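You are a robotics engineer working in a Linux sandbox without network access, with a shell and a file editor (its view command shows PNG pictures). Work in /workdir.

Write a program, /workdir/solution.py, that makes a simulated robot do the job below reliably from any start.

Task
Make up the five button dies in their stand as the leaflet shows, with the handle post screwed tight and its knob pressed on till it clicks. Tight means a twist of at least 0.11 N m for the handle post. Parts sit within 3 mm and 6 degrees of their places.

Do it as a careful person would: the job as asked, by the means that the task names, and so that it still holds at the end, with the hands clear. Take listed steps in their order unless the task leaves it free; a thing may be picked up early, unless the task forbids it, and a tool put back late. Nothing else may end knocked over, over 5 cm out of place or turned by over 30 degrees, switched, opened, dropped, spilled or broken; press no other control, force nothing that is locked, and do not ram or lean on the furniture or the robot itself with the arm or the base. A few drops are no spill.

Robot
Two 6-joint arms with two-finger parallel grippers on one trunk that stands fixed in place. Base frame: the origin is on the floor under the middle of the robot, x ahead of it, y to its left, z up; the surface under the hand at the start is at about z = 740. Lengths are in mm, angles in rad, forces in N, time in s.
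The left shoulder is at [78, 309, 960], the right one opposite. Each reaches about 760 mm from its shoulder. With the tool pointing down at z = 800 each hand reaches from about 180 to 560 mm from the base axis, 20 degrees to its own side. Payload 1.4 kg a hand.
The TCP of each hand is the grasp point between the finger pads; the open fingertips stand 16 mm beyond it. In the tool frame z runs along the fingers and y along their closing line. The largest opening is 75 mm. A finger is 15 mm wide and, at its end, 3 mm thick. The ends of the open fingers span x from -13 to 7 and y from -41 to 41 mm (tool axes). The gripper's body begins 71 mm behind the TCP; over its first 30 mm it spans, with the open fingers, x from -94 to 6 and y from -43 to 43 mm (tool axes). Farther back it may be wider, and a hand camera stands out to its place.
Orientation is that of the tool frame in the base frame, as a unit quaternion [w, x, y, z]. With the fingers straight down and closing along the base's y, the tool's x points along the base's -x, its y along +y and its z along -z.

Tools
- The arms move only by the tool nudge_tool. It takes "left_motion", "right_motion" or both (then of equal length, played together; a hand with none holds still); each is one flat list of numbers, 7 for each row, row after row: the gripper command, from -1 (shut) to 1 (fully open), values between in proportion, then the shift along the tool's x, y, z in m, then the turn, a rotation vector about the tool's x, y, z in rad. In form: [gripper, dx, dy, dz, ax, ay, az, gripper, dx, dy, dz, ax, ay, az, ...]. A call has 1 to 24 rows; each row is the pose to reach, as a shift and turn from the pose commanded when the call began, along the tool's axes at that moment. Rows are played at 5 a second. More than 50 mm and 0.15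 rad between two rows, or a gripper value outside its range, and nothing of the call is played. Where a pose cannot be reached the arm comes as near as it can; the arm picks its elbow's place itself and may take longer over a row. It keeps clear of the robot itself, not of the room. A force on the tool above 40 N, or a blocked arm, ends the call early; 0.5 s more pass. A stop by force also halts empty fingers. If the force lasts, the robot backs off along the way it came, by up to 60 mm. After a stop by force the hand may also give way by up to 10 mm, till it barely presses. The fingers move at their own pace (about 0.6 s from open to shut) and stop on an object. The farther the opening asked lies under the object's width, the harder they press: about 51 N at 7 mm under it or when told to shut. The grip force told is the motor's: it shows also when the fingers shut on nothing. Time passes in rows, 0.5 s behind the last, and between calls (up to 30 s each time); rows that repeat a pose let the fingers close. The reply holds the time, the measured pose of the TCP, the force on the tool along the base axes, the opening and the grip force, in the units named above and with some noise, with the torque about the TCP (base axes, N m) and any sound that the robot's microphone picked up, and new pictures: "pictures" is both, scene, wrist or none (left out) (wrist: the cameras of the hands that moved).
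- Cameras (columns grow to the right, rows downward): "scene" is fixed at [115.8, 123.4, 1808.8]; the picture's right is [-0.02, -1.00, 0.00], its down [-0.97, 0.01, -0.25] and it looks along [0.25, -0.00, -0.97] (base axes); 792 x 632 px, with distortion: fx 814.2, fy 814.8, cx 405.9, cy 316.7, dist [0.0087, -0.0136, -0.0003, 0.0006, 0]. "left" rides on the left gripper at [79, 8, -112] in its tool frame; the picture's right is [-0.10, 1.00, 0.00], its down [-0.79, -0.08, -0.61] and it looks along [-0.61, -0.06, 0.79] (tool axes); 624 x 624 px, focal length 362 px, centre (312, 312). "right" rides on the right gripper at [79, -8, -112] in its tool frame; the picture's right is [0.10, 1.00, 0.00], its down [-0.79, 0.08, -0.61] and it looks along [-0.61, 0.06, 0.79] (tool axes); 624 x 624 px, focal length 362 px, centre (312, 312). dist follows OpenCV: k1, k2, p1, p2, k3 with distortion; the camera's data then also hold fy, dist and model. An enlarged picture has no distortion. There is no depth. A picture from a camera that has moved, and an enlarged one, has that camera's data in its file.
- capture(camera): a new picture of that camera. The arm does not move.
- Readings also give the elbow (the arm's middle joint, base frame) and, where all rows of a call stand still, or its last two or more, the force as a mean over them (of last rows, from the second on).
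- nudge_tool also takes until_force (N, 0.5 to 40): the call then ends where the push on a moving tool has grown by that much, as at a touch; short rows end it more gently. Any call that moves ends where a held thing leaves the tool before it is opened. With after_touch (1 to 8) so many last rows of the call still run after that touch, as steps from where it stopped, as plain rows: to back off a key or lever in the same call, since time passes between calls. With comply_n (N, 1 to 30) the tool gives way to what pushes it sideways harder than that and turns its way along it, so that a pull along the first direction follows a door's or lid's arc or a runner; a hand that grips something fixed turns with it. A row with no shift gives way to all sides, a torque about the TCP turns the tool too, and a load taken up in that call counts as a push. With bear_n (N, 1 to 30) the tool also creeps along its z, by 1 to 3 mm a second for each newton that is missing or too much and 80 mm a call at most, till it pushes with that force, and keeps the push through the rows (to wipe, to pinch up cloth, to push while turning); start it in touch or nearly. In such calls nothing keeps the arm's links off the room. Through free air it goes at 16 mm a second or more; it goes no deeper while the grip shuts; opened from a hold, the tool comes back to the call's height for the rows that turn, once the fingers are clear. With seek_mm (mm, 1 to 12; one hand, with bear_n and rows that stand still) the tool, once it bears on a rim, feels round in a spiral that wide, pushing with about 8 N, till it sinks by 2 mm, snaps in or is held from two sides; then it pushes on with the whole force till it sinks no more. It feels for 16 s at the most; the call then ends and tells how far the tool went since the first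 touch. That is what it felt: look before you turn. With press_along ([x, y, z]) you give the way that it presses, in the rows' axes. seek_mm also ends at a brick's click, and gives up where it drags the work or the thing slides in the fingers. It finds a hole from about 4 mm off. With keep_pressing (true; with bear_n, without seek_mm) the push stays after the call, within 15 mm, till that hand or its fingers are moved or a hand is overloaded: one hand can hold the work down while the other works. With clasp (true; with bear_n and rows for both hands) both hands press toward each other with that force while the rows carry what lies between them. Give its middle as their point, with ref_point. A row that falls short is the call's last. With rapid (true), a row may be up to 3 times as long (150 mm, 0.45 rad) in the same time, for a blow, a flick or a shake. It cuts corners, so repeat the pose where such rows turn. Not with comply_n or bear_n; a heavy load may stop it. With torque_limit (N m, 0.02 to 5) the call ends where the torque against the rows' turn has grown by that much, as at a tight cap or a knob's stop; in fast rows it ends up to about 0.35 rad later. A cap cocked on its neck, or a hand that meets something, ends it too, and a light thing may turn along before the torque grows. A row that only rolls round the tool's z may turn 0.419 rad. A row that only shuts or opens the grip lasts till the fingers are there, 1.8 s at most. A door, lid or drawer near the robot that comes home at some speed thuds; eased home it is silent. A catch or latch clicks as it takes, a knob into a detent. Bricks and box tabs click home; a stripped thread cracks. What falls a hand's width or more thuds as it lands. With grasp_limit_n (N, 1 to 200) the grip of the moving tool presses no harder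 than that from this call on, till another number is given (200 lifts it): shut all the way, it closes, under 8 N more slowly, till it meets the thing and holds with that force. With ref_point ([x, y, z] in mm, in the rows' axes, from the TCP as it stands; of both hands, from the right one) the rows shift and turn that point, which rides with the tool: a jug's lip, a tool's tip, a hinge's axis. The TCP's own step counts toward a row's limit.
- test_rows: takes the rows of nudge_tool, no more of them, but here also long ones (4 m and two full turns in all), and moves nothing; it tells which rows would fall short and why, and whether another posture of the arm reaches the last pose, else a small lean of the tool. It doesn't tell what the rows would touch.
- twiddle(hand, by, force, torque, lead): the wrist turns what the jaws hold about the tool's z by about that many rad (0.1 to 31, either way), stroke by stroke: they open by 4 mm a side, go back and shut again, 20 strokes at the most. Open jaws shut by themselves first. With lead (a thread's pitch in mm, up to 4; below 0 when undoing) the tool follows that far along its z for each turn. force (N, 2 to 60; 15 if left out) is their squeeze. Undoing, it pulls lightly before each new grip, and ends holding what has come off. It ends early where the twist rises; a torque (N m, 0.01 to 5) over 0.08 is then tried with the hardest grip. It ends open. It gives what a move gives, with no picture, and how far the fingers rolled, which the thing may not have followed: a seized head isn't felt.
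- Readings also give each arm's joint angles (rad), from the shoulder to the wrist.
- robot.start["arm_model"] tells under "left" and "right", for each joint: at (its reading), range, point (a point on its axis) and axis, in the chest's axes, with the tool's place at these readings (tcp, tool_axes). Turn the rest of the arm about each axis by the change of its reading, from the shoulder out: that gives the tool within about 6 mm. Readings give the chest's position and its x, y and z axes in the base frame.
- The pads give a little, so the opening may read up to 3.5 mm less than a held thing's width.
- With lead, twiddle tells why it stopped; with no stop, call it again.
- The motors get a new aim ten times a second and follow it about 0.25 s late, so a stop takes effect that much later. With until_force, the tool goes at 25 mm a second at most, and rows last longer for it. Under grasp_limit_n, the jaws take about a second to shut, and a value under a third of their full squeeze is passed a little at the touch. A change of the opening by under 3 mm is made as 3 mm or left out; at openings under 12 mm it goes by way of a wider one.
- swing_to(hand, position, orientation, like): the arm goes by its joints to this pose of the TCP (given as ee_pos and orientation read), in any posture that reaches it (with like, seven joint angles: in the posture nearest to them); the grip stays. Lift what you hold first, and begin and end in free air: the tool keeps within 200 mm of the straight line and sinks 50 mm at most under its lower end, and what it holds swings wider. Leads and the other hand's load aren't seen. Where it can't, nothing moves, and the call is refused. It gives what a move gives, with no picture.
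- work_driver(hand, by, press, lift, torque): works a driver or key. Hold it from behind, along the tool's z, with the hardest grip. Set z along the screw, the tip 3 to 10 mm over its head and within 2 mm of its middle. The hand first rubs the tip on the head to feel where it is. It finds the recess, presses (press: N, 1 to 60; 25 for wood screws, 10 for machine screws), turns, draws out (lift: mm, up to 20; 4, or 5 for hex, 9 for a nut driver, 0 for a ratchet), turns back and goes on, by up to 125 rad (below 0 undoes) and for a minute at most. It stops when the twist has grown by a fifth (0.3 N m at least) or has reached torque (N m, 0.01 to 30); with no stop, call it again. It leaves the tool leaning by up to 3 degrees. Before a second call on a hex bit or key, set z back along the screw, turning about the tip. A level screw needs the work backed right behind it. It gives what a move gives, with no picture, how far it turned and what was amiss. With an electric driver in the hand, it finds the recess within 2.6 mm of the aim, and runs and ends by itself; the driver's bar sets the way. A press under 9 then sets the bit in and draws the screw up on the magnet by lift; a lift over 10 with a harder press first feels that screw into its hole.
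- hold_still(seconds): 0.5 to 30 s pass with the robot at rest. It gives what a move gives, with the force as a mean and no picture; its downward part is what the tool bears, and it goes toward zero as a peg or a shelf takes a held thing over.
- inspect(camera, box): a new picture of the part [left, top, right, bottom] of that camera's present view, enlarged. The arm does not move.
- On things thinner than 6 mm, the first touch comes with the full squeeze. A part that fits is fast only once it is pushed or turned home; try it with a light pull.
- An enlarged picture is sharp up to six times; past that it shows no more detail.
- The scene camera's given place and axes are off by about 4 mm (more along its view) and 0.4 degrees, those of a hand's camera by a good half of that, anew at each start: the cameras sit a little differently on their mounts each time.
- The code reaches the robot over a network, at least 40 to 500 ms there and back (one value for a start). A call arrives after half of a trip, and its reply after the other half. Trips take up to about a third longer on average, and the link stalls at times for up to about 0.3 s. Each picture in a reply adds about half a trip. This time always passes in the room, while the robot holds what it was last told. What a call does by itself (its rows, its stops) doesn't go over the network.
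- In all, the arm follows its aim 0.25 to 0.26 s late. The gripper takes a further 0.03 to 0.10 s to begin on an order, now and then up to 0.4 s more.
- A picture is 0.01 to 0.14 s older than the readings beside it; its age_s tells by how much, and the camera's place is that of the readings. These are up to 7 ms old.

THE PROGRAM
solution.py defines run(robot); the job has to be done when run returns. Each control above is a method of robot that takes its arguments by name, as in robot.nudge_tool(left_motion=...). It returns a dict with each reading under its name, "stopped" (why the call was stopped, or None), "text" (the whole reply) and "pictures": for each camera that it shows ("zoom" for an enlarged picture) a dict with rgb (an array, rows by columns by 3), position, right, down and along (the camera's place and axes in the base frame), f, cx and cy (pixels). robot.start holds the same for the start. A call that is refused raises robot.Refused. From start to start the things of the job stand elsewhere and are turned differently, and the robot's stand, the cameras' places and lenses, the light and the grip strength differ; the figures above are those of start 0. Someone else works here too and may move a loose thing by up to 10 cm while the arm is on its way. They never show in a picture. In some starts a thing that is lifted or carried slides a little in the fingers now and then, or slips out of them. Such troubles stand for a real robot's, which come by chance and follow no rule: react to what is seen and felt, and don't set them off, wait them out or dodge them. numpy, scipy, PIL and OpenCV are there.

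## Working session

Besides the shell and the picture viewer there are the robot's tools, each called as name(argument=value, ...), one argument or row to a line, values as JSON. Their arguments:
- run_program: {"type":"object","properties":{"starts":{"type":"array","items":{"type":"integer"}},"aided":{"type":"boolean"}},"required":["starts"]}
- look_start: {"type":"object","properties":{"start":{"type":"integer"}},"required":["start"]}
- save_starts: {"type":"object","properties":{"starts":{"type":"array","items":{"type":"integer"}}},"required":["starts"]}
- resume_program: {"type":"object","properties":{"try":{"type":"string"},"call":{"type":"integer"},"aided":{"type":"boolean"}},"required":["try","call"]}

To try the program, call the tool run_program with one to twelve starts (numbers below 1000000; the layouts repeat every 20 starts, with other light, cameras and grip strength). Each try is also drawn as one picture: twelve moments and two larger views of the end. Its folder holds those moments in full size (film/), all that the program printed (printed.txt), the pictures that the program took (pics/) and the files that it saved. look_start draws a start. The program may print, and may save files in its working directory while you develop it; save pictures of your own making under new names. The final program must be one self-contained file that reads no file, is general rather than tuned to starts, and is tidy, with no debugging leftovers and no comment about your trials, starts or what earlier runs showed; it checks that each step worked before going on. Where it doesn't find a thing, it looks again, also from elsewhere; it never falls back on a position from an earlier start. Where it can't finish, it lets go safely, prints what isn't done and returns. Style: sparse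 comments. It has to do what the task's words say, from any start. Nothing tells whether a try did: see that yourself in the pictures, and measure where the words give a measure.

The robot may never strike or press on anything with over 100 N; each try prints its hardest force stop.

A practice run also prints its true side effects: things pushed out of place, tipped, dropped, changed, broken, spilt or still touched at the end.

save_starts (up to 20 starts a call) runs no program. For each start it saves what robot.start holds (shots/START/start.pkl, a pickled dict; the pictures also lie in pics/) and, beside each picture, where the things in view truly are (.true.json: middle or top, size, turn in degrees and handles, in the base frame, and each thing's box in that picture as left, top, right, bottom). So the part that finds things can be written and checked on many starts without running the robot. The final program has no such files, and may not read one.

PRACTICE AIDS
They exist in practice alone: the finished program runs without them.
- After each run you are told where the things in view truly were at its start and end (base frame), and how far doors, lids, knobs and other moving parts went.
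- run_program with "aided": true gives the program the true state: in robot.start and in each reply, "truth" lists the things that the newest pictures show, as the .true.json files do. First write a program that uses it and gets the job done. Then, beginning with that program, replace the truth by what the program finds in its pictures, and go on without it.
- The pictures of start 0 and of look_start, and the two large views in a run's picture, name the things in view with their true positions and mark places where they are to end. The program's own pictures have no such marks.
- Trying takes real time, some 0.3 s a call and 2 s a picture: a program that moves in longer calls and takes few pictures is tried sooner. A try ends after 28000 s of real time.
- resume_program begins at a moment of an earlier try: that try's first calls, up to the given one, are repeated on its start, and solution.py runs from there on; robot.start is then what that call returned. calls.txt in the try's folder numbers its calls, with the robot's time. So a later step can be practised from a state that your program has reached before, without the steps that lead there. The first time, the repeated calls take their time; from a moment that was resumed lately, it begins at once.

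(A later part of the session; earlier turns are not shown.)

```bash
cd /workdir && ls && wc -l src/*.py && cat build.py && cat src/a_core.py src/b_shapes.py
```

```text
__pycache__
build.py
cal1.py
cal2.pkl
cal2.py
cal3.pkl
cal3.py
cal4.py
cal5.py
kin.py
m1.py
m2.py
m3.pkl
m3.py
m4.py
m5.py
m6.py
mont.py
pics
runs
shots
solution.py
src
start0
t1.py
t2.py
t3.py
v
  218 src/a_core.py
  148 src/b_shapes.py
  176 src/c_things.py
  207 src/d_world.py
  176 src/e_arm.py
  118 src/f_plan.py
  281 src/g_job.py
   56 src/z_debug.py
 1380 total
import glob,re,sys
def source(debug=True,upto='y'):
    s=''.join(open(f).read() for f in sorted(glob.glob('/workdir/src/[a-%s]_*.py'%upto)))
    if not debug: s=''.join(l for l in s.splitlines(True) if not l.rstrip().endswith('# dbg'))
    return s
if __name__=='__main__':
    final='final' in sys.argv
    s=source(not final)
    if not final: s+='\nCONFIG=%r\n'%dict(a.split('=') for a in sys.argv[1:])+open('/workdir/src/z_debug.py').read()
    open('/workdir/solution.py','w').write(s); compile(s,'solution.py','exec'); print(len(s.splitlines()),'lines')
"""Makes up five button dies in their stand: post, anvils, sleeves, plungers, knob.

Every thing has an outline model that is fitted to the pictures. One Kalman filter holds the
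places of the things and the error of each arm's readings, so each move is aimed by sight.
"""
import cv2
import numpy as np
from scipy.linalg import block_diag
from scipy.spatial.transform import Rotation

DEG = np.pi / 180
UP = np.array([0.0, 0.0, 1.0])
TABLE = 740.0

# Ranges of log(red/green), log(blue/green) and log brightness, all relative to the table top.
COLOURS = {
    "table": ((-0.06, -0.07, -0.8), (0.06, 0.07, 0.6)),
    "pale": ((0.11, -0.02, -0.5), (0.26, 0.2, 1.5)),
    "ground": ((-0.05, -0.06, -0.6), (0.23, 0.18, 1.5)),
    "black": ((0.1, -0.05, -3), (0.42, 0.22, -0.3)),
    "blue": ((-0.4, 0.38, -3), (0.25, 1, 1)),
    "red": ((0.72, -0.1, -3), (1.8, 0.3, 1)),
    "green": ((-0.8, -0.55, -3), (-0.05, -0.15, 1)),
    "yellow": ((0.1, -1.4, -0.4), (0.38, -0.48, 1)),
    "brass": ((0.25, -1, -1.2), (0.52, -0.28, 1)),
    "beech": ((0.27, -0.42, -0.6), (0.46, -0.2, 1)),
    "walnut": ((0.36, -0.28, -1.3), (0.75, 0.02, 0.2)),
}


class Mishap(Exception):
    """A step went wrong and can be tried anew."""


class Unfinished(Exception):
    """The job cannot go on."""


def rot(v):
    return cv2.Rodrigues(np.asarray(v, float))[0]


def rotvec(R):
    return Rotation.from_matrix(R).as_rotvec()


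def norm(v):
    return np.linalg.norm(v, axis=-1)


def unit(v):
    return v / (norm(v)[..., None] + 1e-12)


def wrap(a):
    return (a + np.pi) % (2 * np.pi) - np.pi


def polar(r, a, z=0.0):
    return np.stack(np.broadcast_arrays(r * np.cos(a), r * np.sin(a), z), -1).astype(float)


def ring(r, z, count=8):
    return polar(r, np.arange(count) * 2 * np.pi / count, z)


def grid(*axes):
    return np.stack(np.meshgrid(*axes, indexing="ij"), -1).reshape(-1, len(axes)).astype(float)


def span(reach, step):
    return np.arange(-int(reach / step), int(reach / step) + 1) * step


def carry(lever):
    """Takes a twist about one point to the same twist about a point `lever` away."""
    T = np.eye(6)
    T[:3, 3:] = np.cross(np.eye(3), lever).T
    return T


def outside(*excesses):
    """Signed distance from a box, given how far each coordinate lies beyond it."""
    e = np.stack(np.broadcast_arrays(*excesses))
    return np.sqrt((np.maximum(e, 0) ** 2).sum(0)) + np.minimum(e.max(0), 0)


class Pose:
    def __init__(self, p=(0, 0, 0), R=None):
        self.p = np.array(p, float)
        self.R = np.eye(3) if R is None else np.array(R, float)

    def __matmul__(self, other):
        return Pose(self.p + self.R @ other.p, self.R @ other.R)

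    def __call__(self, points):
        return np.asarray(points, float) @ self.R.T + self.p

    def inv(self):
        return Pose(-self.R.T @ self.p, self.R.T)

    def moved(self, d):
        """Shifted by d[:3] and, if given, turned by d[3:] about its own origin."""
        return Pose(self.p + d[:3], rot(d[3:]) @ self.R if len(d) == 6 else self.R)

    def raised(self, height):
        return self.moved(height * UP)

    def minus(self, other):
        return np.r_[self.p - other.p, rotvec(self.R @ other.R.T)]

    def tilt(self):
        return np.arccos(np.clip(self.R[2, 2], -1, 1))


class Picture:
    """An image with its lens; `pose` has the camera's right, down and along as axes."""

    def __init__(self, data):
        self.rgb = np.asarray(data["rgb"], np.float32)
        self.h, self.w = self.rgb.shape[:2]
        self.f = float(data["f"])
        self.focal = np.array([self.f, data.get("fy") or self.f])
        self.centre = np.array([data["cx"], data["cy"]]) - 0.5
        self.dist = data.get("dist")
        axes = np.c_[data["right"], data["down"], data["along"]]
        self.pose = Pose(data["position"], Rotation.from_matrix(axes).as_matrix())
        self.blocked = np.zeros((self.h, self.w), np.uint8)
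        logs = np.log(cv2.GaussianBlur(self.rgb, (0, 0), 0.8) + 12)
        self.tones = np.dstack([logs[..., 0] - logs[..., 1], logs[..., 2] - logs[..., 1], logs.mean(2)])
        self.cache = {}

    def balance(self, reference):
        """Refers the colours to the table top, measured anew where enough of it shows."""
        a, b, light = self.tones[::4, ::4].reshape(-1, 3).T
        green = (a < -0.07) & (a + b < -0.18) & (b > -0.32) & (light > 4.2)
        if green.mean() > 0.06:
            reference = np.median([a[green], b[green], light[green]], 1)
        self.tones -= np.float32(reference)
        return reference

    def project(self, points):
        q = (points - self.pose.p) @ self.pose.R
        xy = q[..., :2] / np.maximum(q[..., 2:], 1.0)
        if self.dist is not None:
            k1, k2, p1, p2 = self.dist[:4]
            x, y = xy[..., 0], xy[..., 1]
            r2 = np.minimum(x * x + y * y, 1.0)
            k = 1 + r2 * (k1 + k2 * r2)
            xy = np.stack([x * k + 2 * p1 * x * y + p2 * (r2 + 2 * x * x),
                           y * k + 2 * p2 * x * y + p1 * (r2 + 2 * y * y)], -1)
        return xy * self.focal + self.centre

    def scale(self, point):
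        """Pixels per millimetre at this point."""
        return self.f / max((point - self.pose.p) @ self.pose.R[:, 2], 80.0)

    def slope(self, points, normals, about):
        """Pixels moved along each image normal for a twist of the points about `about`."""
        q = (points - self.pose.p) @ self.pose.R
        along = -(normals * q[:, :2]).sum(1) / q[:, 2]
        G = (np.c_[normals, along] * (self.f / q[:, 2:])) @ self.pose.R.T
        return np.c_[G, np.cross(points - about, G)]

    def index(self, uv):
        return (np.clip(uv[..., 1] + 0.5, 0, self.h - 1).astype(int),
                np.clip(uv[..., 0] + 0.5, 0, self.w - 1).astype(int))

    def free(self, uv, level=0):
        inside = ((uv > 3) & (uv < (self.w - 4, self.h - 4))).all(-1)
        return inside & (self.blocked[self.index(uv)] <= level)

    def colour(self, uv, name):
        if name not in self.cache:
            low, high = np.float32(COLOURS[name])
            excess = np.maximum(np.maximum(low - self.tones, self.tones - high), 0) / np.float32((0.05, 0.05, 0.2))
            self.cache[name] = np.exp(-(excess ** 2).sum(2))
        return self.cache[name][self.index(uv)]

    def gradients(self, blur, by_hue=False):
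        """Colour gradients as the relative height of a step edge."""
        if (blur, by_hue) not in self.cache:
            smooth = cv2.GaussianBlur(self.rgb, (0, 0), blur)
            grey = smooth.mean(2, keepdims=True)
            mixed = 0.1 * grey + 2.5 * (smooth - grey) if by_hue else 0.58 * grey + 1.5 * (smooth - grey)
            scale = float(np.hypot(blur, 1.0)) * 2.5 / 8 / (cv2.GaussianBlur(grey, (0, 0), 2 * blur + 1)[..., None] + 35)
            self.cache[blur, by_hue] = [cv2.Sobel(mixed, cv2.CV_32F, dx, 1 - dx) * scale for dx in (1, 0)]
        return self.cache[blur, by_hue]

    def edges(self, uv, normals, reach, by_hue=False):
        """For each point: offset along its normal to the likeliest edge within reach, and its quality."""
        blur = 1.4 if by_hue or reach > 4.5 else 0.8
        t = span(reach + 1.2 * blur, 0.6 * blur)
        probes = np.float32(uv[:, None] + t[None, :, None] * normals[:, None])
        gx, gy = (cv2.remap(g, probes, None, cv2.INTER_LINEAR, borderMode=cv2.BORDER_REPLICATE)
                  for g in self.gradients(blur, by_hue))
        nx, ny = normals[:, :1, None], normals[:, 1:, None]
        across = norm(gx * nx + gy * ny)
        aligned = np.maximum(across - 1.5 * norm(gy * nx - gx * ny), 0)[:, 1:-1]
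        a, b, c = across[:, :-2], across[:, 1:-1], across[:, 2:]
        quality = aligned ** 2 / (aligned ** 2 + 0.07 ** 2) * ((b > a) & (b >= c))
        offset = t[1:-1] + 0.6 * blur * np.clip(0.5 * (a - c) / np.minimum(a - 2 * b + c, -1e-9), -1, 1)
        best = np.argmax(quality * b ** 0.3 * np.exp(-(offset / reach) ** 2), 1)
        rows = np.arange(len(uv))
        return offset[rows, best], quality[rows, best]

    def evidence(self, uv, normals, spread):
        """How well an edge of this direction shows within about `spread` pixels."""
        if ("evidence", spread) not in self.cache:
            gx, gy = self.gradients(0.8 if spread < 5 else 1.4)
            xx, yy, xy = (gx * gx).sum(2), (gy * gy).sum(2), (gx * gy).sum(2)
            angle, power = np.arctan2(2 * xy, xx - yy), np.hypot(xx - yy, 2 * xy)
            disc = cv2.getStructuringElement(cv2.MORPH_ELLIPSE, (spread, spread))
            maps = [power / (power + 0.1 ** 2) * np.maximum(np.cos(angle - k * np.pi / 4), 0) ** 3 for k in range(8)]
            self.cache["evidence", spread] = np.stack(
                [cv2.GaussianBlur(cv2.dilate(np.float32(m), disc), (0, 0), 0.3 + 0.35 * spread) for m in maps])
        k = np.rint(np.arctan2(normals[..., 1], normals[..., 0]) * 8 / np.pi).astype(int) % 8
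        return self.cache["evidence", spread][(k,) + self.index(uv)]


class Solid:
    """A turned solid. Rows of the profile: radius, height, and whether that circle shows as a line."""

    def __init__(self, profile, bore=0.0, at=(0, 0, 0)):
        self.profile = np.array(profile, float)
        self.at = np.array(at, float)
        r, z = self.profile[:, 0], self.profile[:, 1]
        self.radius, self.height = r.max(), z.max()
        self.faces = unit(np.c_[np.diff(z), -np.diff(r)])
        self.tubes = np.array([(bore, min(r[i], r[i + 1]), z[i], z[i + 1])
                               for i in range(len(r) - 1) if z[i + 1] > z[i] + 0.3])

    def lines(self, eye, spacing):
        """Points and tangents of the outline and creases as seen from `eye`."""
        eye = eye - self.at
        rho, phi = np.hypot(eye[0], eye[1]) + 1e-6, np.arctan2(eye[1], eye[0])
        r, z, marked = self.profile.T
        count = np.where(r > 0, np.clip(2 * np.pi * r / spacing, 16, 120), 0).astype(int)
        i = np.repeat(np.arange(len(r)), count)
        a = (np.arange(len(i)) - np.repeat(np.cumsum(count) - count, count)) * 2 * np.pi / count[i]
        toward = np.c_[rho * np.cos(a - phi) - r[i], eye[2] - z[i]]
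        below = (self.faces[np.maximum(i - 1, 0)] * toward).sum(1) > 0
        above = (self.faces[np.minimum(i, len(r) - 2)] * toward).sum(1) > 0
        keep = (below != above) | (below & (marked[i] > 0))
        points, tangents = [polar(r[i], a, z[i])[keep]], [polar(1.0, a + np.pi / 2)[keep]]
        for k, (nr, nz) in enumerate(self.faces):
            c = (r[k] - nz * (eye[2] - z[k]) / nr) / rho if nr > 0.05 else 2.0
            if abs(c) < 1:
                n = int(np.hypot(r[k + 1] - r[k], z[k + 1] - z[k]) * rho / norm(eye) / spacing + 0.5)
                for side in (1, -1) if n else ():
                    ends = polar(r[k:k + 2], phi + side * np.arccos(c), z[k:k + 2])
                    points.append(ends[0] + np.outer((np.arange(n) + 0.5) / n, ends[1] - ends[0]))
                    tangents.append(np.tile(unit(ends[1] - ends[0]), (n, 1)))
        return np.concatenate(points) + self.at, np.concatenate(tangents)

    def hides(self, points, eye, grow):
        p = points - self.at
        d = eye - points
        d[:, 2] = np.where(np.abs(d[:, 2]) < 1e-6, 1e-6, d[:, 2])
        inner, outer, z0, z1 = self.tubes.T
        ta = np.clip((z0 - grow - p[:, 2:]) / d[:, 2:], 0, 1)
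        tb = np.clip((z1 + grow - p[:, 2:]) / d[:, 2:], 0, 1)
        t0, t1 = np.minimum(ta, tb), np.maximum(ta, tb)
        A, B, C = ((u[:, :2] * v[:, :2]).sum(1)[:, None] for u, v in ((d, d), (d, p), (p, p)))
        nearest = np.clip(-B / (A + 1e-9), t0, t1)
        near, first, last = (A * t * t + 2 * B * t + C for t in (nearest, t0, t1))
        past_bore = (np.maximum(first, last) > (inner - grow) ** 2) | (inner == 0)
        return ((t1 > t0) & (near < (outer + grow) ** 2) & past_bore).any(1)

    def distance(self, points):
        p = points - self.at
        return outside(np.hypot(p[:, 0], p[:, 1]) - self.radius, -p[:, 2], p[:, 2] - self.height)


class Wire:
    """Straight edges along a path."""

    def __init__(self, path):
        self.path = np.array(path, float)

    def lines(self, eye, spacing):
        a, b = self.path[:-1], self.path[1:]
        count = np.clip(norm(b - a) / spacing, 1, 30).astype(int)
        i = np.repeat(np.arange(len(a)), count)
        t = np.concatenate([(np.arange(n) + 0.5) / n for n in count])
        return a[i] + t[:, None] * (b - a)[i], unit(b - a)[i]

    def hides(self, points, eye, grow):
        return np.zeros(len(points), bool)


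class Tray(Wire):
    HALF, RIM, FLOOR = np.array([150.5, 125.5]), 11.0, 4.0

    def __init__(self):
        a, b = self.HALF
        corners = [(a, 8 - b), (a, b - 8), (a - 8, b), (8 - a, b), (-a, b - 8), (-a, 8 - b), (8 - a, -b), (a - 8, -b)]
        super().__init__([(x, y, self.RIM) for x, y in corners + corners[:1]])

    def lines(self, eye, spacing):
        points, tangents = super().lines(eye, spacing)
        points[(np.cross(tangents, UP) * (eye - points)).sum(1) > 0, 2] = 0
        return points, tangents

    def beyond(self, points):
        return outside(*(np.abs(points[:, :2]) - self.HALF).T)

    def distance(self, points):
        return outside(np.abs(self.beyond(points) + 2.5) - 2.5, points[:, 2] - self.RIM)


class Leaflet(Wire):
    """A board that leans back from its lower edge."""
    HALF, LENGTH, LEAN = 210.0, 302.0, 30 * DEG
    SLOPE = np.array([np.sin(LEAN), 0, np.cos(LEAN)])
    FACE = np.array([-np.cos(LEAN), 0, np.sin(LEAN)])

    def __init__(self):
        corners = [(0, 1), (0, -1), (1, -1), (1, 1), (0, 1)]
        super().__init__([self.point(up * self.LENGTH, side * self.HALF) for up, side in corners])

    def point(self, up, side):
        return up * self.SLOPE + (0, side, 2)

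    def hides(self, points, eye, grow):
        behind, before = -(points @ self.FACE), max(eye @ self.FACE, 1.0)
        hit = points + (eye - points) * (np.maximum(behind, 0) / (np.maximum(behind, 0) + before))[:, None]
        return (behind > 4) & (np.abs(hit[:, 1]) < self.HALF + grow) & (hit @ self.SLOPE < self.LENGTH + grow)

    def distance(self, points):
        return outside(points @ self.FACE, np.abs(points[:, 1]) - self.HALF, points @ self.SLOPE - self.LENGTH)


DIES = {"black": 19.0, "blue": 16.5, "red": 14.0, "green": 11.5, "yellow": 9.5}
SOCKETS = {colour: polar(64.1, -72 * DEG * i) for i, colour in enumerate(DIES)}

DISC = Solid([(0, 0, 0), (97, 0, 0), (97, 21.8, 0), (94.8, 24, 0), (0, 24, 0)])
STUD = Solid([(3.8, 24, 0), (3.8, 37, 1), (3, 38, 0), (0, 38, 0)])
POST = Solid([(0, 0, 0), (12.8, 0, 1), (12.8, 15, 0), (13, 15.01, 1), (13, 62, 0), (9.5, 76, 0), (11.1, 88, 1),
              (5, 88, 1), (5, 99, 0), (4, 100, 1), (0, 100, 0)])
KNOB = Solid([(0, 0, 0), (11, 0, 0), (15.5, 2.2, 0), (18.8, 5.5, 0), (20.4, 10.5, 0), (20.7, 15.6, 0), (19.5, 20.5, 0),
              (17, 24.8, 0), (13.5, 28.2, 0), (7, 31, 0), (0, 32, 0)])

# A finger's silhouette in the tool frame, with y counted outward from half the opening.
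FINGER = np.array([(7.7, 23.5, -52.5), (6.8, 7.4, -11.6), (6.6, 2.6, 16), (5.3, 0.5, 16.8), (-4.8, 0.5, 16.9),
                   (-15.4, 0.2, 4.3), (-31.1, 1.2, -13.2), (-41.4, 1.7, -25.9)])
FINGER_ROOT = np.array([(9, 3, -62), (9, 25, -62), (-70, 2, -62), (-70, 25, -62)])


def socket(colour):
    r = DIES[colour]
    return Solid([(r + 8.5, 24.1, 1), (r + 5, 24.1, 1), (r + 5, 37.5, 0), (r + 4.5, 38, 1), (r - 1.6, 38, 1),
                  (r - 2.7, 36.9, 1), (r - 2.7, 24.1, 0)], bore=r - 2.7, at=SOCKETS[colour])


def anvil(r):
    return Solid([(0, 0, 0), (r - 3, 0, 1), (r - 3, 12, 0), (r, 12, 1), (r, 27, 1), (r - 1, 28, 1), (0, 28, 0)])


def sleeve(r):
    return Solid([(r + 0.3, 0, 0), (r + 4.2, 0, 1), (r + 4.2, 29.5, 1), (r + 3.7, 30, 0), (r + 1.35, 30, 1),
                  (r + 0.3, 28.85, 1), (r + 0.3, 0, 0)], bore=r + 0.3)


def plunger(r):
    return Solid([(0, 0, 0), (r, 0, 1), (r, 20, 0), (r + 3, 20, 1), (r + 3, 33, 0), (r, 37, 1), (0, 37, 0)])
```

```bash
cd /workdir && cat src/c_things.py src/d_world.py
```

```text
def sigmas(across, up, tilt, turn):
    return np.array([across, across, up, tilt * DEG, tilt * DEG, turn * DEG])


class Belief:
    """Mean and covariance of all the corrections to poses."""

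    def __init__(self):
        self.x, self.P = np.zeros(0), np.zeros((0, 0))

    def grow(self, count):
        self.x = np.r_[self.x, np.zeros(count)]
        self.P = block_diag(self.P, np.zeros((count, count)))
        return np.arange(len(self.x) - count, len(self.x))

    def fade(self, block, keep, spread):
        """Keeps a share of what is known about these entries and adds new doubt."""
        self.x[block] *= keep
        self.P[block] *= keep
        self.P[:, block] *= keep
        self.P[block, block] += np.square(spread)


class Body:
    """A frame whose pose in its parent is uncertain by a twist that the belief holds."""

    def __init__(self, belief):
        self.belief, self.block = belief, belief.grow(6)
        self.parent, self.base = None, Pose()

    def local(self):
        return self.base.moved(self.belief.x[self.block])

    def pose(self):
        return self.parent.pose() @ self.local() if self.parent else self.local()

    def motion(self, point):
        """How the belief's entries move this body, as a twist about the point."""
        M = self.parent.motion(point) if self.parent else np.zeros((6, len(self.belief.x)))
        R = self.parent.pose().R if self.parent else np.eye(3)
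        M[:, self.block] += carry(point - self.pose().p) @ block_diag(R, R)
        return M

    def put(self, pose, spread, parent=None):
        self.parent, self.base = parent, pose
        self.belief.fade(self.block, 0, spread)

    def loosen(self, spread):
        self.belief.fade(self.block, 1, spread)

    def attach(self, parent):
        """Hands the body to another parent; its pose and the doubt about it stay."""
        pose, frame = self.pose(), parent.pose() if parent else Pose()
        M = self.motion(pose.p) - (parent.motion(pose.p) if parent else 0)
        T = np.eye(len(self.belief.x))
        T[self.block] = block_diag(frame.R.T, frame.R.T) @ M
        self.belief.P = T @ self.belief.P @ T.T
        self.belief.x[self.block] = 0
        self.parent, self.base = parent, frame.inv() @ pose


class Thing(Body):
    """Something in the room. Swatches are points of known colour; slack is the model's own error."""
    behind_fingers = True

    def __init__(self, belief, name, shapes, radius, swatches=(), turns=(0,), slack=0.05):
        super().__init__(belief)
        self.name, self.shapes, self.radius = name, shapes, radius
        self.swatches, self.turns, self.slack = swatches, np.array(turns), slack
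        self.middle = np.zeros(3)
        self.placed = self.known = False

    def put(self, pose, spread, parent=None):
        super().put(pose, spread, parent)
        self.placed = self.known = True

    def distance(self, points):
        local = self.pose().inv()(points)
        return np.min([shape.distance(local) for shape in self.shapes], 0)


class Part(Thing):
    """Goes to `seat` in the stand, the last `depth` mm guided; the fingertips hold it `hold` above its foot."""

    def __init__(self, belief, kind, colour, shape, swatch, seat, depth, hold):
        around = ("ground", ring(shape.radius + 9, 0, 12), 0.35)
        super().__init__(belief, f"{colour} {kind}".strip(), [shape], max(shape.radius, shape.height / 2),
                         [swatch + (0.55,), around])
        self.kind, self.colour, self.shape = kind, colour, shape
        self.seat, self.depth, self.hold = seat, depth, hold
        self.width = 2 * shape.radius
        self.middle = shape.height / 2 * UP


def make_parts(belief):
    """The parts in the leaflet's order."""
    shaft = np.concatenate([ring(6, z, 4) for z in (40, 60, 85)])
    parts = [Part(belief, "post", "", POST, ("beech", shaft), 24 * UP, 14, 36)]
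    parts += [Part(belief, "anvil", c, anvil(r), ("pale", ring(0.6 * r, 28)), SOCKETS[c] + 26 * UP, 12, 16)
              for c, r in DIES.items()]
    parts += [Part(belief, "sleeve", c, sleeve(r), ("brass", ring(r + 2.4, 30)), SOCKETS[c] + 38 * UP, 16, 11)
              for c, r in DIES.items()]
    parts += [Part(belief, "plunger", c, plunger(r), (c, ring(0.8 * r, 35)), SOCKETS[c] + 54 * UP, 14, 19)
              for c, r in DIES.items()]
    return parts + [Part(belief, "knob", "", KNOB, ("walnut", ring(12, 24)), 112 * UP, 12, 7)]


def make_stand(belief):
    bands = [(c, SOCKETS[c] + ring(r + 6.8, 24, 10), 0.0) for c, r in DIES.items()]
    swatches = [("walnut", np.r_[ring(88, 24, 16), ring(25, 24, 4)], 0.3)] + bands
    return Thing(belief, "stand", [DISC, STUD] + [socket(c) for c in DIES], 97, swatches, np.arange(0, 360, 6) * DEG)


def make_tray(belief):
    tray = Tray()
    edge = tray.lines(1000 * UP, 45)[0]
    swatches = [("pale", ring(112, 4, 16), 0.35), ("pale", edge * (0.92, 0.9, 0.4), 0.35),
                ("table", edge * (1.1, 1.12, 0), 0.2)]
    return Thing(belief, "tray", [tray], 195, swatches, span(45, 3) * DEG, slack=1.0)


def make_leaflet(belief):
    board = Leaflet()
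    sides = np.linspace(-200, 200, 9)
    face = np.array([board.point(up, side) for up in (60, 140, 220) for side in sides[2:-2]])
    margin = np.array([board.point(10, side) for side in sides] +
                      [board.point(up, side) for up in (60, 120, 180, 240) for side in (-202, 202)])
    swatches = [("pale", face, 0.2), ("pale", margin, 0.4), ("table", grid([-14], sides, [0]), 0.3),
                ("table", grid([20, 50, 80], [-300, -260, 260, 300], [0]), 0.2)]
    leaflet = Thing(belief, "leaflet", [board], 260, swatches, span(45, 2) * DEG, slack=4.0)
    leaflet.middle = board.point(board.LENGTH / 2, 0)
    return leaflet


class View:
    """The part of a thing's outline that a picture would show."""

    def __init__(self, picture, thing, pose, others=(), spacing=5.0):
        self.picture, self.thing, self.pose, eye = picture, thing, pose, picture.pose.p
        self.middle = pose(thing.middle)
        self.scale = picture.scale(self.middle)
        own_eye = pose.inv()(eye)
        lines = [shape.lines(own_eye, spacing / self.scale) for shape in thing.shapes]
        points, tangents = (np.concatenate(column) for column in zip(*lines))
        shown = ~np.any([shape.hides(points, own_eye, -0.35) for shape in thing.shapes], 0)
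        points, tangents = pose(points[shown]), tangents[shown] @ pose.R.T
        uv = picture.project(points)
        shown = picture.free(uv, 0 if thing.behind_fingers else 1)
        sight = self.middle - eye
        for other, other_pose in others:
            aside = other_pose(other.middle) - eye
            aside -= sight * np.clip(aside @ sight / (sight @ sight), 0, 1)
            if other is not thing and shown.any() and norm(aside) < 1.4 * (thing.radius + other.radius):
                back = other_pose.inv()
                for shape in other.shapes:
                    shown &= ~shape.hides(back(points), back(eye), -0.35 if other.behind_fingers else 0.8)
        self.share = shown.sum() / max(len(shown), 1)
        self.points, self.uv = points[shown], uv[shown]
        along = unit(picture.project(self.points + 0.1 * tangents[shown]) - self.uv)
        self.normals = np.c_[along[:, 1], -along[:, 0]]
        self.slope = picture.slope(self.points, self.normals, pose.p)
        self.usable = len(self.uv) >= 10

    def edges(self, reach):
        """Offsets to the picture's edges and their quality; a tray is told from the table by hue."""
        wide = 2 if reach > 2 and self.thing.radius > 60 else 1
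        return self.picture.edges(self.uv, self.normals, reach * wide, self.thing.name == "tray")

    def match(self):
        """The share of the outline that lies on edges."""
        if not self.usable:
            return 0.0
        offset, quality = self.edges(1.5)
        return float(np.mean(quality * np.exp(-(offset / 1.7) ** 2)))


class World:
    """All things, where they are believed to be, and how pictures correct that."""
    AREA = (110, 720), (-620, 820)
    SEEN, FOUND = 0.3, 0.42

    def __init__(self):
        self.belief = Belief()
        self.stand, self.leaflet = make_stand(self.belief), make_leaflet(self.belief)
        self.trays = [make_tray(self.belief) for _ in range(2)]
        self.parts = make_parts(self.belief)
        self.furniture = [self.stand, self.leaflet] + self.trays
        self.things = self.furniture + self.parts

    def floor(self, points):
        height = np.full(len(points), TABLE)
        for tray in self.trays:
            if tray.placed:
                height[tray.shapes[0].beyond(tray.pose().inv()(points)) < 0] += Tray.FLOOR
        return height

    def poses(self):
        return [(t, t.pose()) for t in self.things if t.known and (t.parent is not self.stand or self.stand.known)]

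    def views(self, picture, camera, things):
        picture.pose, poses = camera.pose(), self.poses()
        views = []
        for thing in things:
            pose = thing.pose()
            uv = picture.project(pose(thing.middle))
            margin = 1.5 * thing.radius * picture.scale(pose(thing.middle))
            if thing.radius > 60 or (-margin < uv[0] < picture.w + margin and -margin < uv[1] < picture.h + margin):
                view = View(picture, thing, pose, poses)
                if view.usable:
                    view.motion = thing.motion(pose.p) - camera.motion(pose.p)
                    views.append(view)
        return views

    def solve(self, picture, prior, views, offsets, weights, tolerance=None):
        """One Kalman step from the prior; each view may be off as a whole by its own small error."""
        belief, errors = self.belief, []
        for view in views:
            sight = view.middle - picture.pose.p
            depth = sight * 0.3 / (view.thing.radius * view.scale)
            shift = 0.25 / view.scale + view.thing.slack
            errors.append(block_diag(shift ** 2 * np.eye(3) + np.outer(depth, depth),
                                     (shift / view.thing.radius) ** 2 * np.eye(3)))
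        M = np.concatenate([view.motion for view in views])
        PM = belief.P @ M.T
        S, expected = M @ PM + block_diag(*errors), M @ (prior - belief.x)
        twists = np.zeros((len(views), 6))
        for _ in range(4 if tolerance else 1):
            blocks, pulls = [], []
            for view, offset, weight, twist in zip(views, offsets, weights, twists):
                if tolerance:
                    weight = weight / (1 + ((offset - view.slope @ twist) / tolerance) ** 2)
                blocks.append(view.slope.T @ (view.slope * weight[:, None]))
                pulls.append(view.slope.T @ (weight * offset))
            H = block_diag(*blocks)
            gain = np.linalg.inv(np.eye(len(S)) + H @ S)
            step = gain @ (np.concatenate(pulls) - H @ expected)
            twists = (expected + S @ step).reshape(-1, 6)
        belief.x = prior + PM @ step
        P = belief.P - PM @ gain @ H @ PM.T
        return (P + P.T) / 2

    @staticmethod
    def doubt(view, P):
        """Pixels by which the outline may be off."""
        return np.sqrt(((view.slope @ (view.motion @ P @ view.motion.T)) * view.slope).sum(1).max())

    @staticmethod
    def slide(picture, views, reach, spread, turn=0.0, zoom=0.0):
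        """Slides, turns and scales outlines as one; returns the offsets of the best fit and its score."""
        uv, normals = (np.concatenate([getattr(v, name) for v in views]) @ (1, 1j) for name in ("uv", "normals"))
        centre, few = uv.mean(), slice(None, None, len(uv) // 200 + 1)
        step = spread / (1.5 * np.abs(uv - centre).mean())
        shifts = grid(*[span(reach, max(1.0, spread / 2 - 0.5))] * 2)
        best = (-1.0, uv)
        for a, s in grid(span(turn, step), span(zoom, step)):
            factor = np.exp(s + 1j * a)
            moved = centre + (uv - centre) * factor
            points, directions = (np.c_[z.real, z.imag][few] for z in (moved, normals * factor))
            scores = picture.evidence(points + shifts[:, None], directions[None], spread).mean(1)
            scores *= 1 - 0.12 * (norm(shifts) / reach) ** 2
            if scores.max() > best[0]:
                best = scores.max(), moved + shifts[scores.argmax()] @ (1, 1j)
        offsets = ((best[1] - uv) * normals.conj()).real
        return np.split(offsets, np.cumsum([len(v.uv) for v in views])[:-1]), best[0]

    def align(self, picture, camera, things, together=True):
        """Fits camera and things to the picture; returns their views."""
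        prior, P = self.belief.x.copy(), self.belief.P
        views = self.views(picture, camera, things)
        for _ in range(2 if together else 0):
            fixed = [v for v in views if v.thing.behind_fingers]
            doubt = np.median([self.doubt(v, P) for v in fixed]) if fixed else 0
            if doubt > 2:
                spread, along = 7 if doubt > 12 else 5 if doubt > 5 else 3, picture.pose.R[:, 2]
                C = np.mean([v.motion @ P @ v.motion.T for v in fixed], 0)
                zoom = np.sqrt(along @ C[:3, :3] @ along) * np.mean([v.scale for v in fixed]) / picture.f
                turn = np.sqrt(along @ camera.motion(picture.pose.p)[3:] @ P @ camera.motion(picture.pose.p)[3:].T @ along)
                offsets, _ = self.slide(picture, fixed, min(3.5 * doubt + 4, 90), spread, 2.2 * turn, 2 * zoom)
                P = self.solve(picture, prior, fixed, offsets, [np.full(len(o), 0.1 / spread ** 2) for o in offsets])
                views = self.views(picture, camera, things)
        if views:
            slid = [self.slide(picture, [v], min(3 * self.doubt(v, P) + 4, 30), 3) for v in views]
            weights = [np.full(len(o), 0.03 * np.clip((score - 0.2) / 0.2, 0, 1)) for (o,), score in slid]
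            self.solve(picture, prior, views, [o for (o,), _ in slid], weights, 4.0)
            views = self.views(picture, camera, things)
        for reach in (5, 4, 3, 2, 2):
            if views:
                found = [view.edges(reach) for view in views]
                weights = [2 * quality * np.clip((quality.mean() - 0.25) / 0.15, 0, 1) for _, quality in found]
                P = self.solve(picture, prior, views, [offset for offset, _ in found], weights, reach / 2.5)
                views = self.views(picture, camera, things)
        self.belief.P = P if views else self.belief.P
        return views

    def settle(self, picture, thing, pose, others):
        """Slides and turns a thing on the table until its outline fits; returns the last view."""
        others = others + [(t, pose @ t.local()) for t in self.parts if t.parent is thing]
        for reach in (6, 4, 3, 2, 2):
            view = View(picture, thing, pose, others, 4.0)
            if not view.usable:
                break
            offset, quality = view.edges(reach)
            A, weight = view.slope[:, [0, 1, 5]], quality / (1 + (2 * offset / reach) ** 2)
            x, y, turn = np.linalg.solve(A.T @ (A * weight[:, None]) + np.diag([0.3, 0.3, 100]), A.T @ (weight * offset))
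            pose = pose.moved([x, y, 0, 0, 0, turn])
        return view

    def candidates(self, picture, thing, others):
        """Views of the likeliest places for a thing that stands on the table or in a tray."""
        big = thing.radius > 60
        step = thing.radius / 25 if big else 2.5
        places = grid(np.arange(*self.AREA[0], step), np.arange(*self.AREA[1], step), [TABLE])
        places = places[picture.free(picture.project(places + (0 if big else thing.middle)), 2 if big else 0)]
        if not big:
            places[:, 2] = self.floor(places)
        for other, pose in others:
            if big or other not in self.trays:
                places = places[other.distance(places + 10 * UP) > (-5 if big else thing.shape.radius - 5)]
            if other is self.leaflet:
                places = places[~other.shapes[0].hides(pose.inv()(places), pose.inv()(picture.pose.p), 20)]
        turns, tints = np.zeros(len(places)), np.zeros(len(places))

        def pixels(points):
            c, s = np.cos(turns)[:, None], np.sin(turns)[:, None]
            x, y, z = points.T
            return picture.project(places[:, None] + np.stack([c * x - s * y, s * x + c * y, z + 0 * c], -1))

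        for k, (colour, points, least) in enumerate(thing.swatches):
            uv = pixels(points)
            shown = picture.free(uv)
            tint = (picture.colour(uv, colour) * shown).sum(1) / np.maximum(shown.sum(1), 0.6 * len(points))
            keep = tint >= least
            places, turns, tints = places[keep], turns[keep], (tints + tint / len(thing.swatches))[keep]
            if k == 0:
                places, tints = np.repeat(places, len(thing.turns), 0), np.repeat(tints, len(thing.turns))
                turns = np.tile(thing.turns, keep.sum())
        best = np.argsort(-tints)[:4000 if big else None]
        places, turns, tints = places[best], turns[best], tints[best]
        scores = np.zeros(len(places))
        tiles = np.unique(np.c_[places[:, :2] // (300 if big else 50), turns], axis=0, return_inverse=True)[1].ravel()
        for tile in np.unique(tiles):
            members = np.flatnonzero(tiles == tile)
            centre = places[members].mean(0)
            view = View(picture, thing, Pose(centre, rot(turns[members[0]] * UP)), spacing=14.0 if big else 6.0)
            if view.usable:
                uv = picture.project(view.points + (places[members] - centre)[:, None])
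                spread = int(np.clip(1.5 * step * view.scale, 3, 9)) | 1
                scores[members] = (picture.evidence(uv, view.normals[None], spread) * picture.free(uv)).mean(1)
        scores *= tints
        views = []
        while len(views) < 6 and len(scores) and scores.max() > 0.1:
            i = scores.argmax()
            view = self.settle(picture, thing, Pose(places[i], rot(turns[i] * UP)), others)
            view.score = view.match() * min(1, 0.15 + view.share) * min(1, 0.3 + tints[i])
            views.append(view)
            scores[norm(places - places[i]) < 0.6 * thing.radius] = 0
        return views

    def search(self, picture, wanted):
        """Finds wanted things in a picture whose pose is known; returns those that it found."""
        found = []
        for thing in (t for t in self.furniture if t in wanted):
            others = [(t, pose) for t, pose in self.poses() if t is not thing]
            views = [v for v in self.candidates(picture, thing, others) if v.score > self.FOUND
                     and all(norm(v.middle - pose(t.middle)) > 200 for t, pose in others if t in self.furniture)]
            if views:
                thing.put(max(views, key=lambda v: v.score).pose, sigmas(15, 0.1, 0.05, 5))
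                found.append(thing)
        others = self.poses()
        views = [v for part in self.parts if part in wanted for v in self.candidates(picture, part, others)]
        self.last = views  # dbg
        for view in sorted(views, key=lambda v: -v.score):
            part = view.thing
            taken = any(t.distance(view.middle[None])[0] < part.shape.radius - 5 for t in found if t in self.parts)
            if view.score > self.FOUND + 0.1 * (part.kind not in ("anvil", "knob")) and part not in found and not taken:
                rivals = [self.settle(picture, t, view.pose, others).match() for t in self.parts
                          if t.kind == part.kind != "plunger" and t is not part]
                if 1.12 * view.match() > max(rivals, default=0):
                    part.put(view.pose, sigmas(15, 0.15, 0.2, 0))
                    found.append(part)
        return found
```

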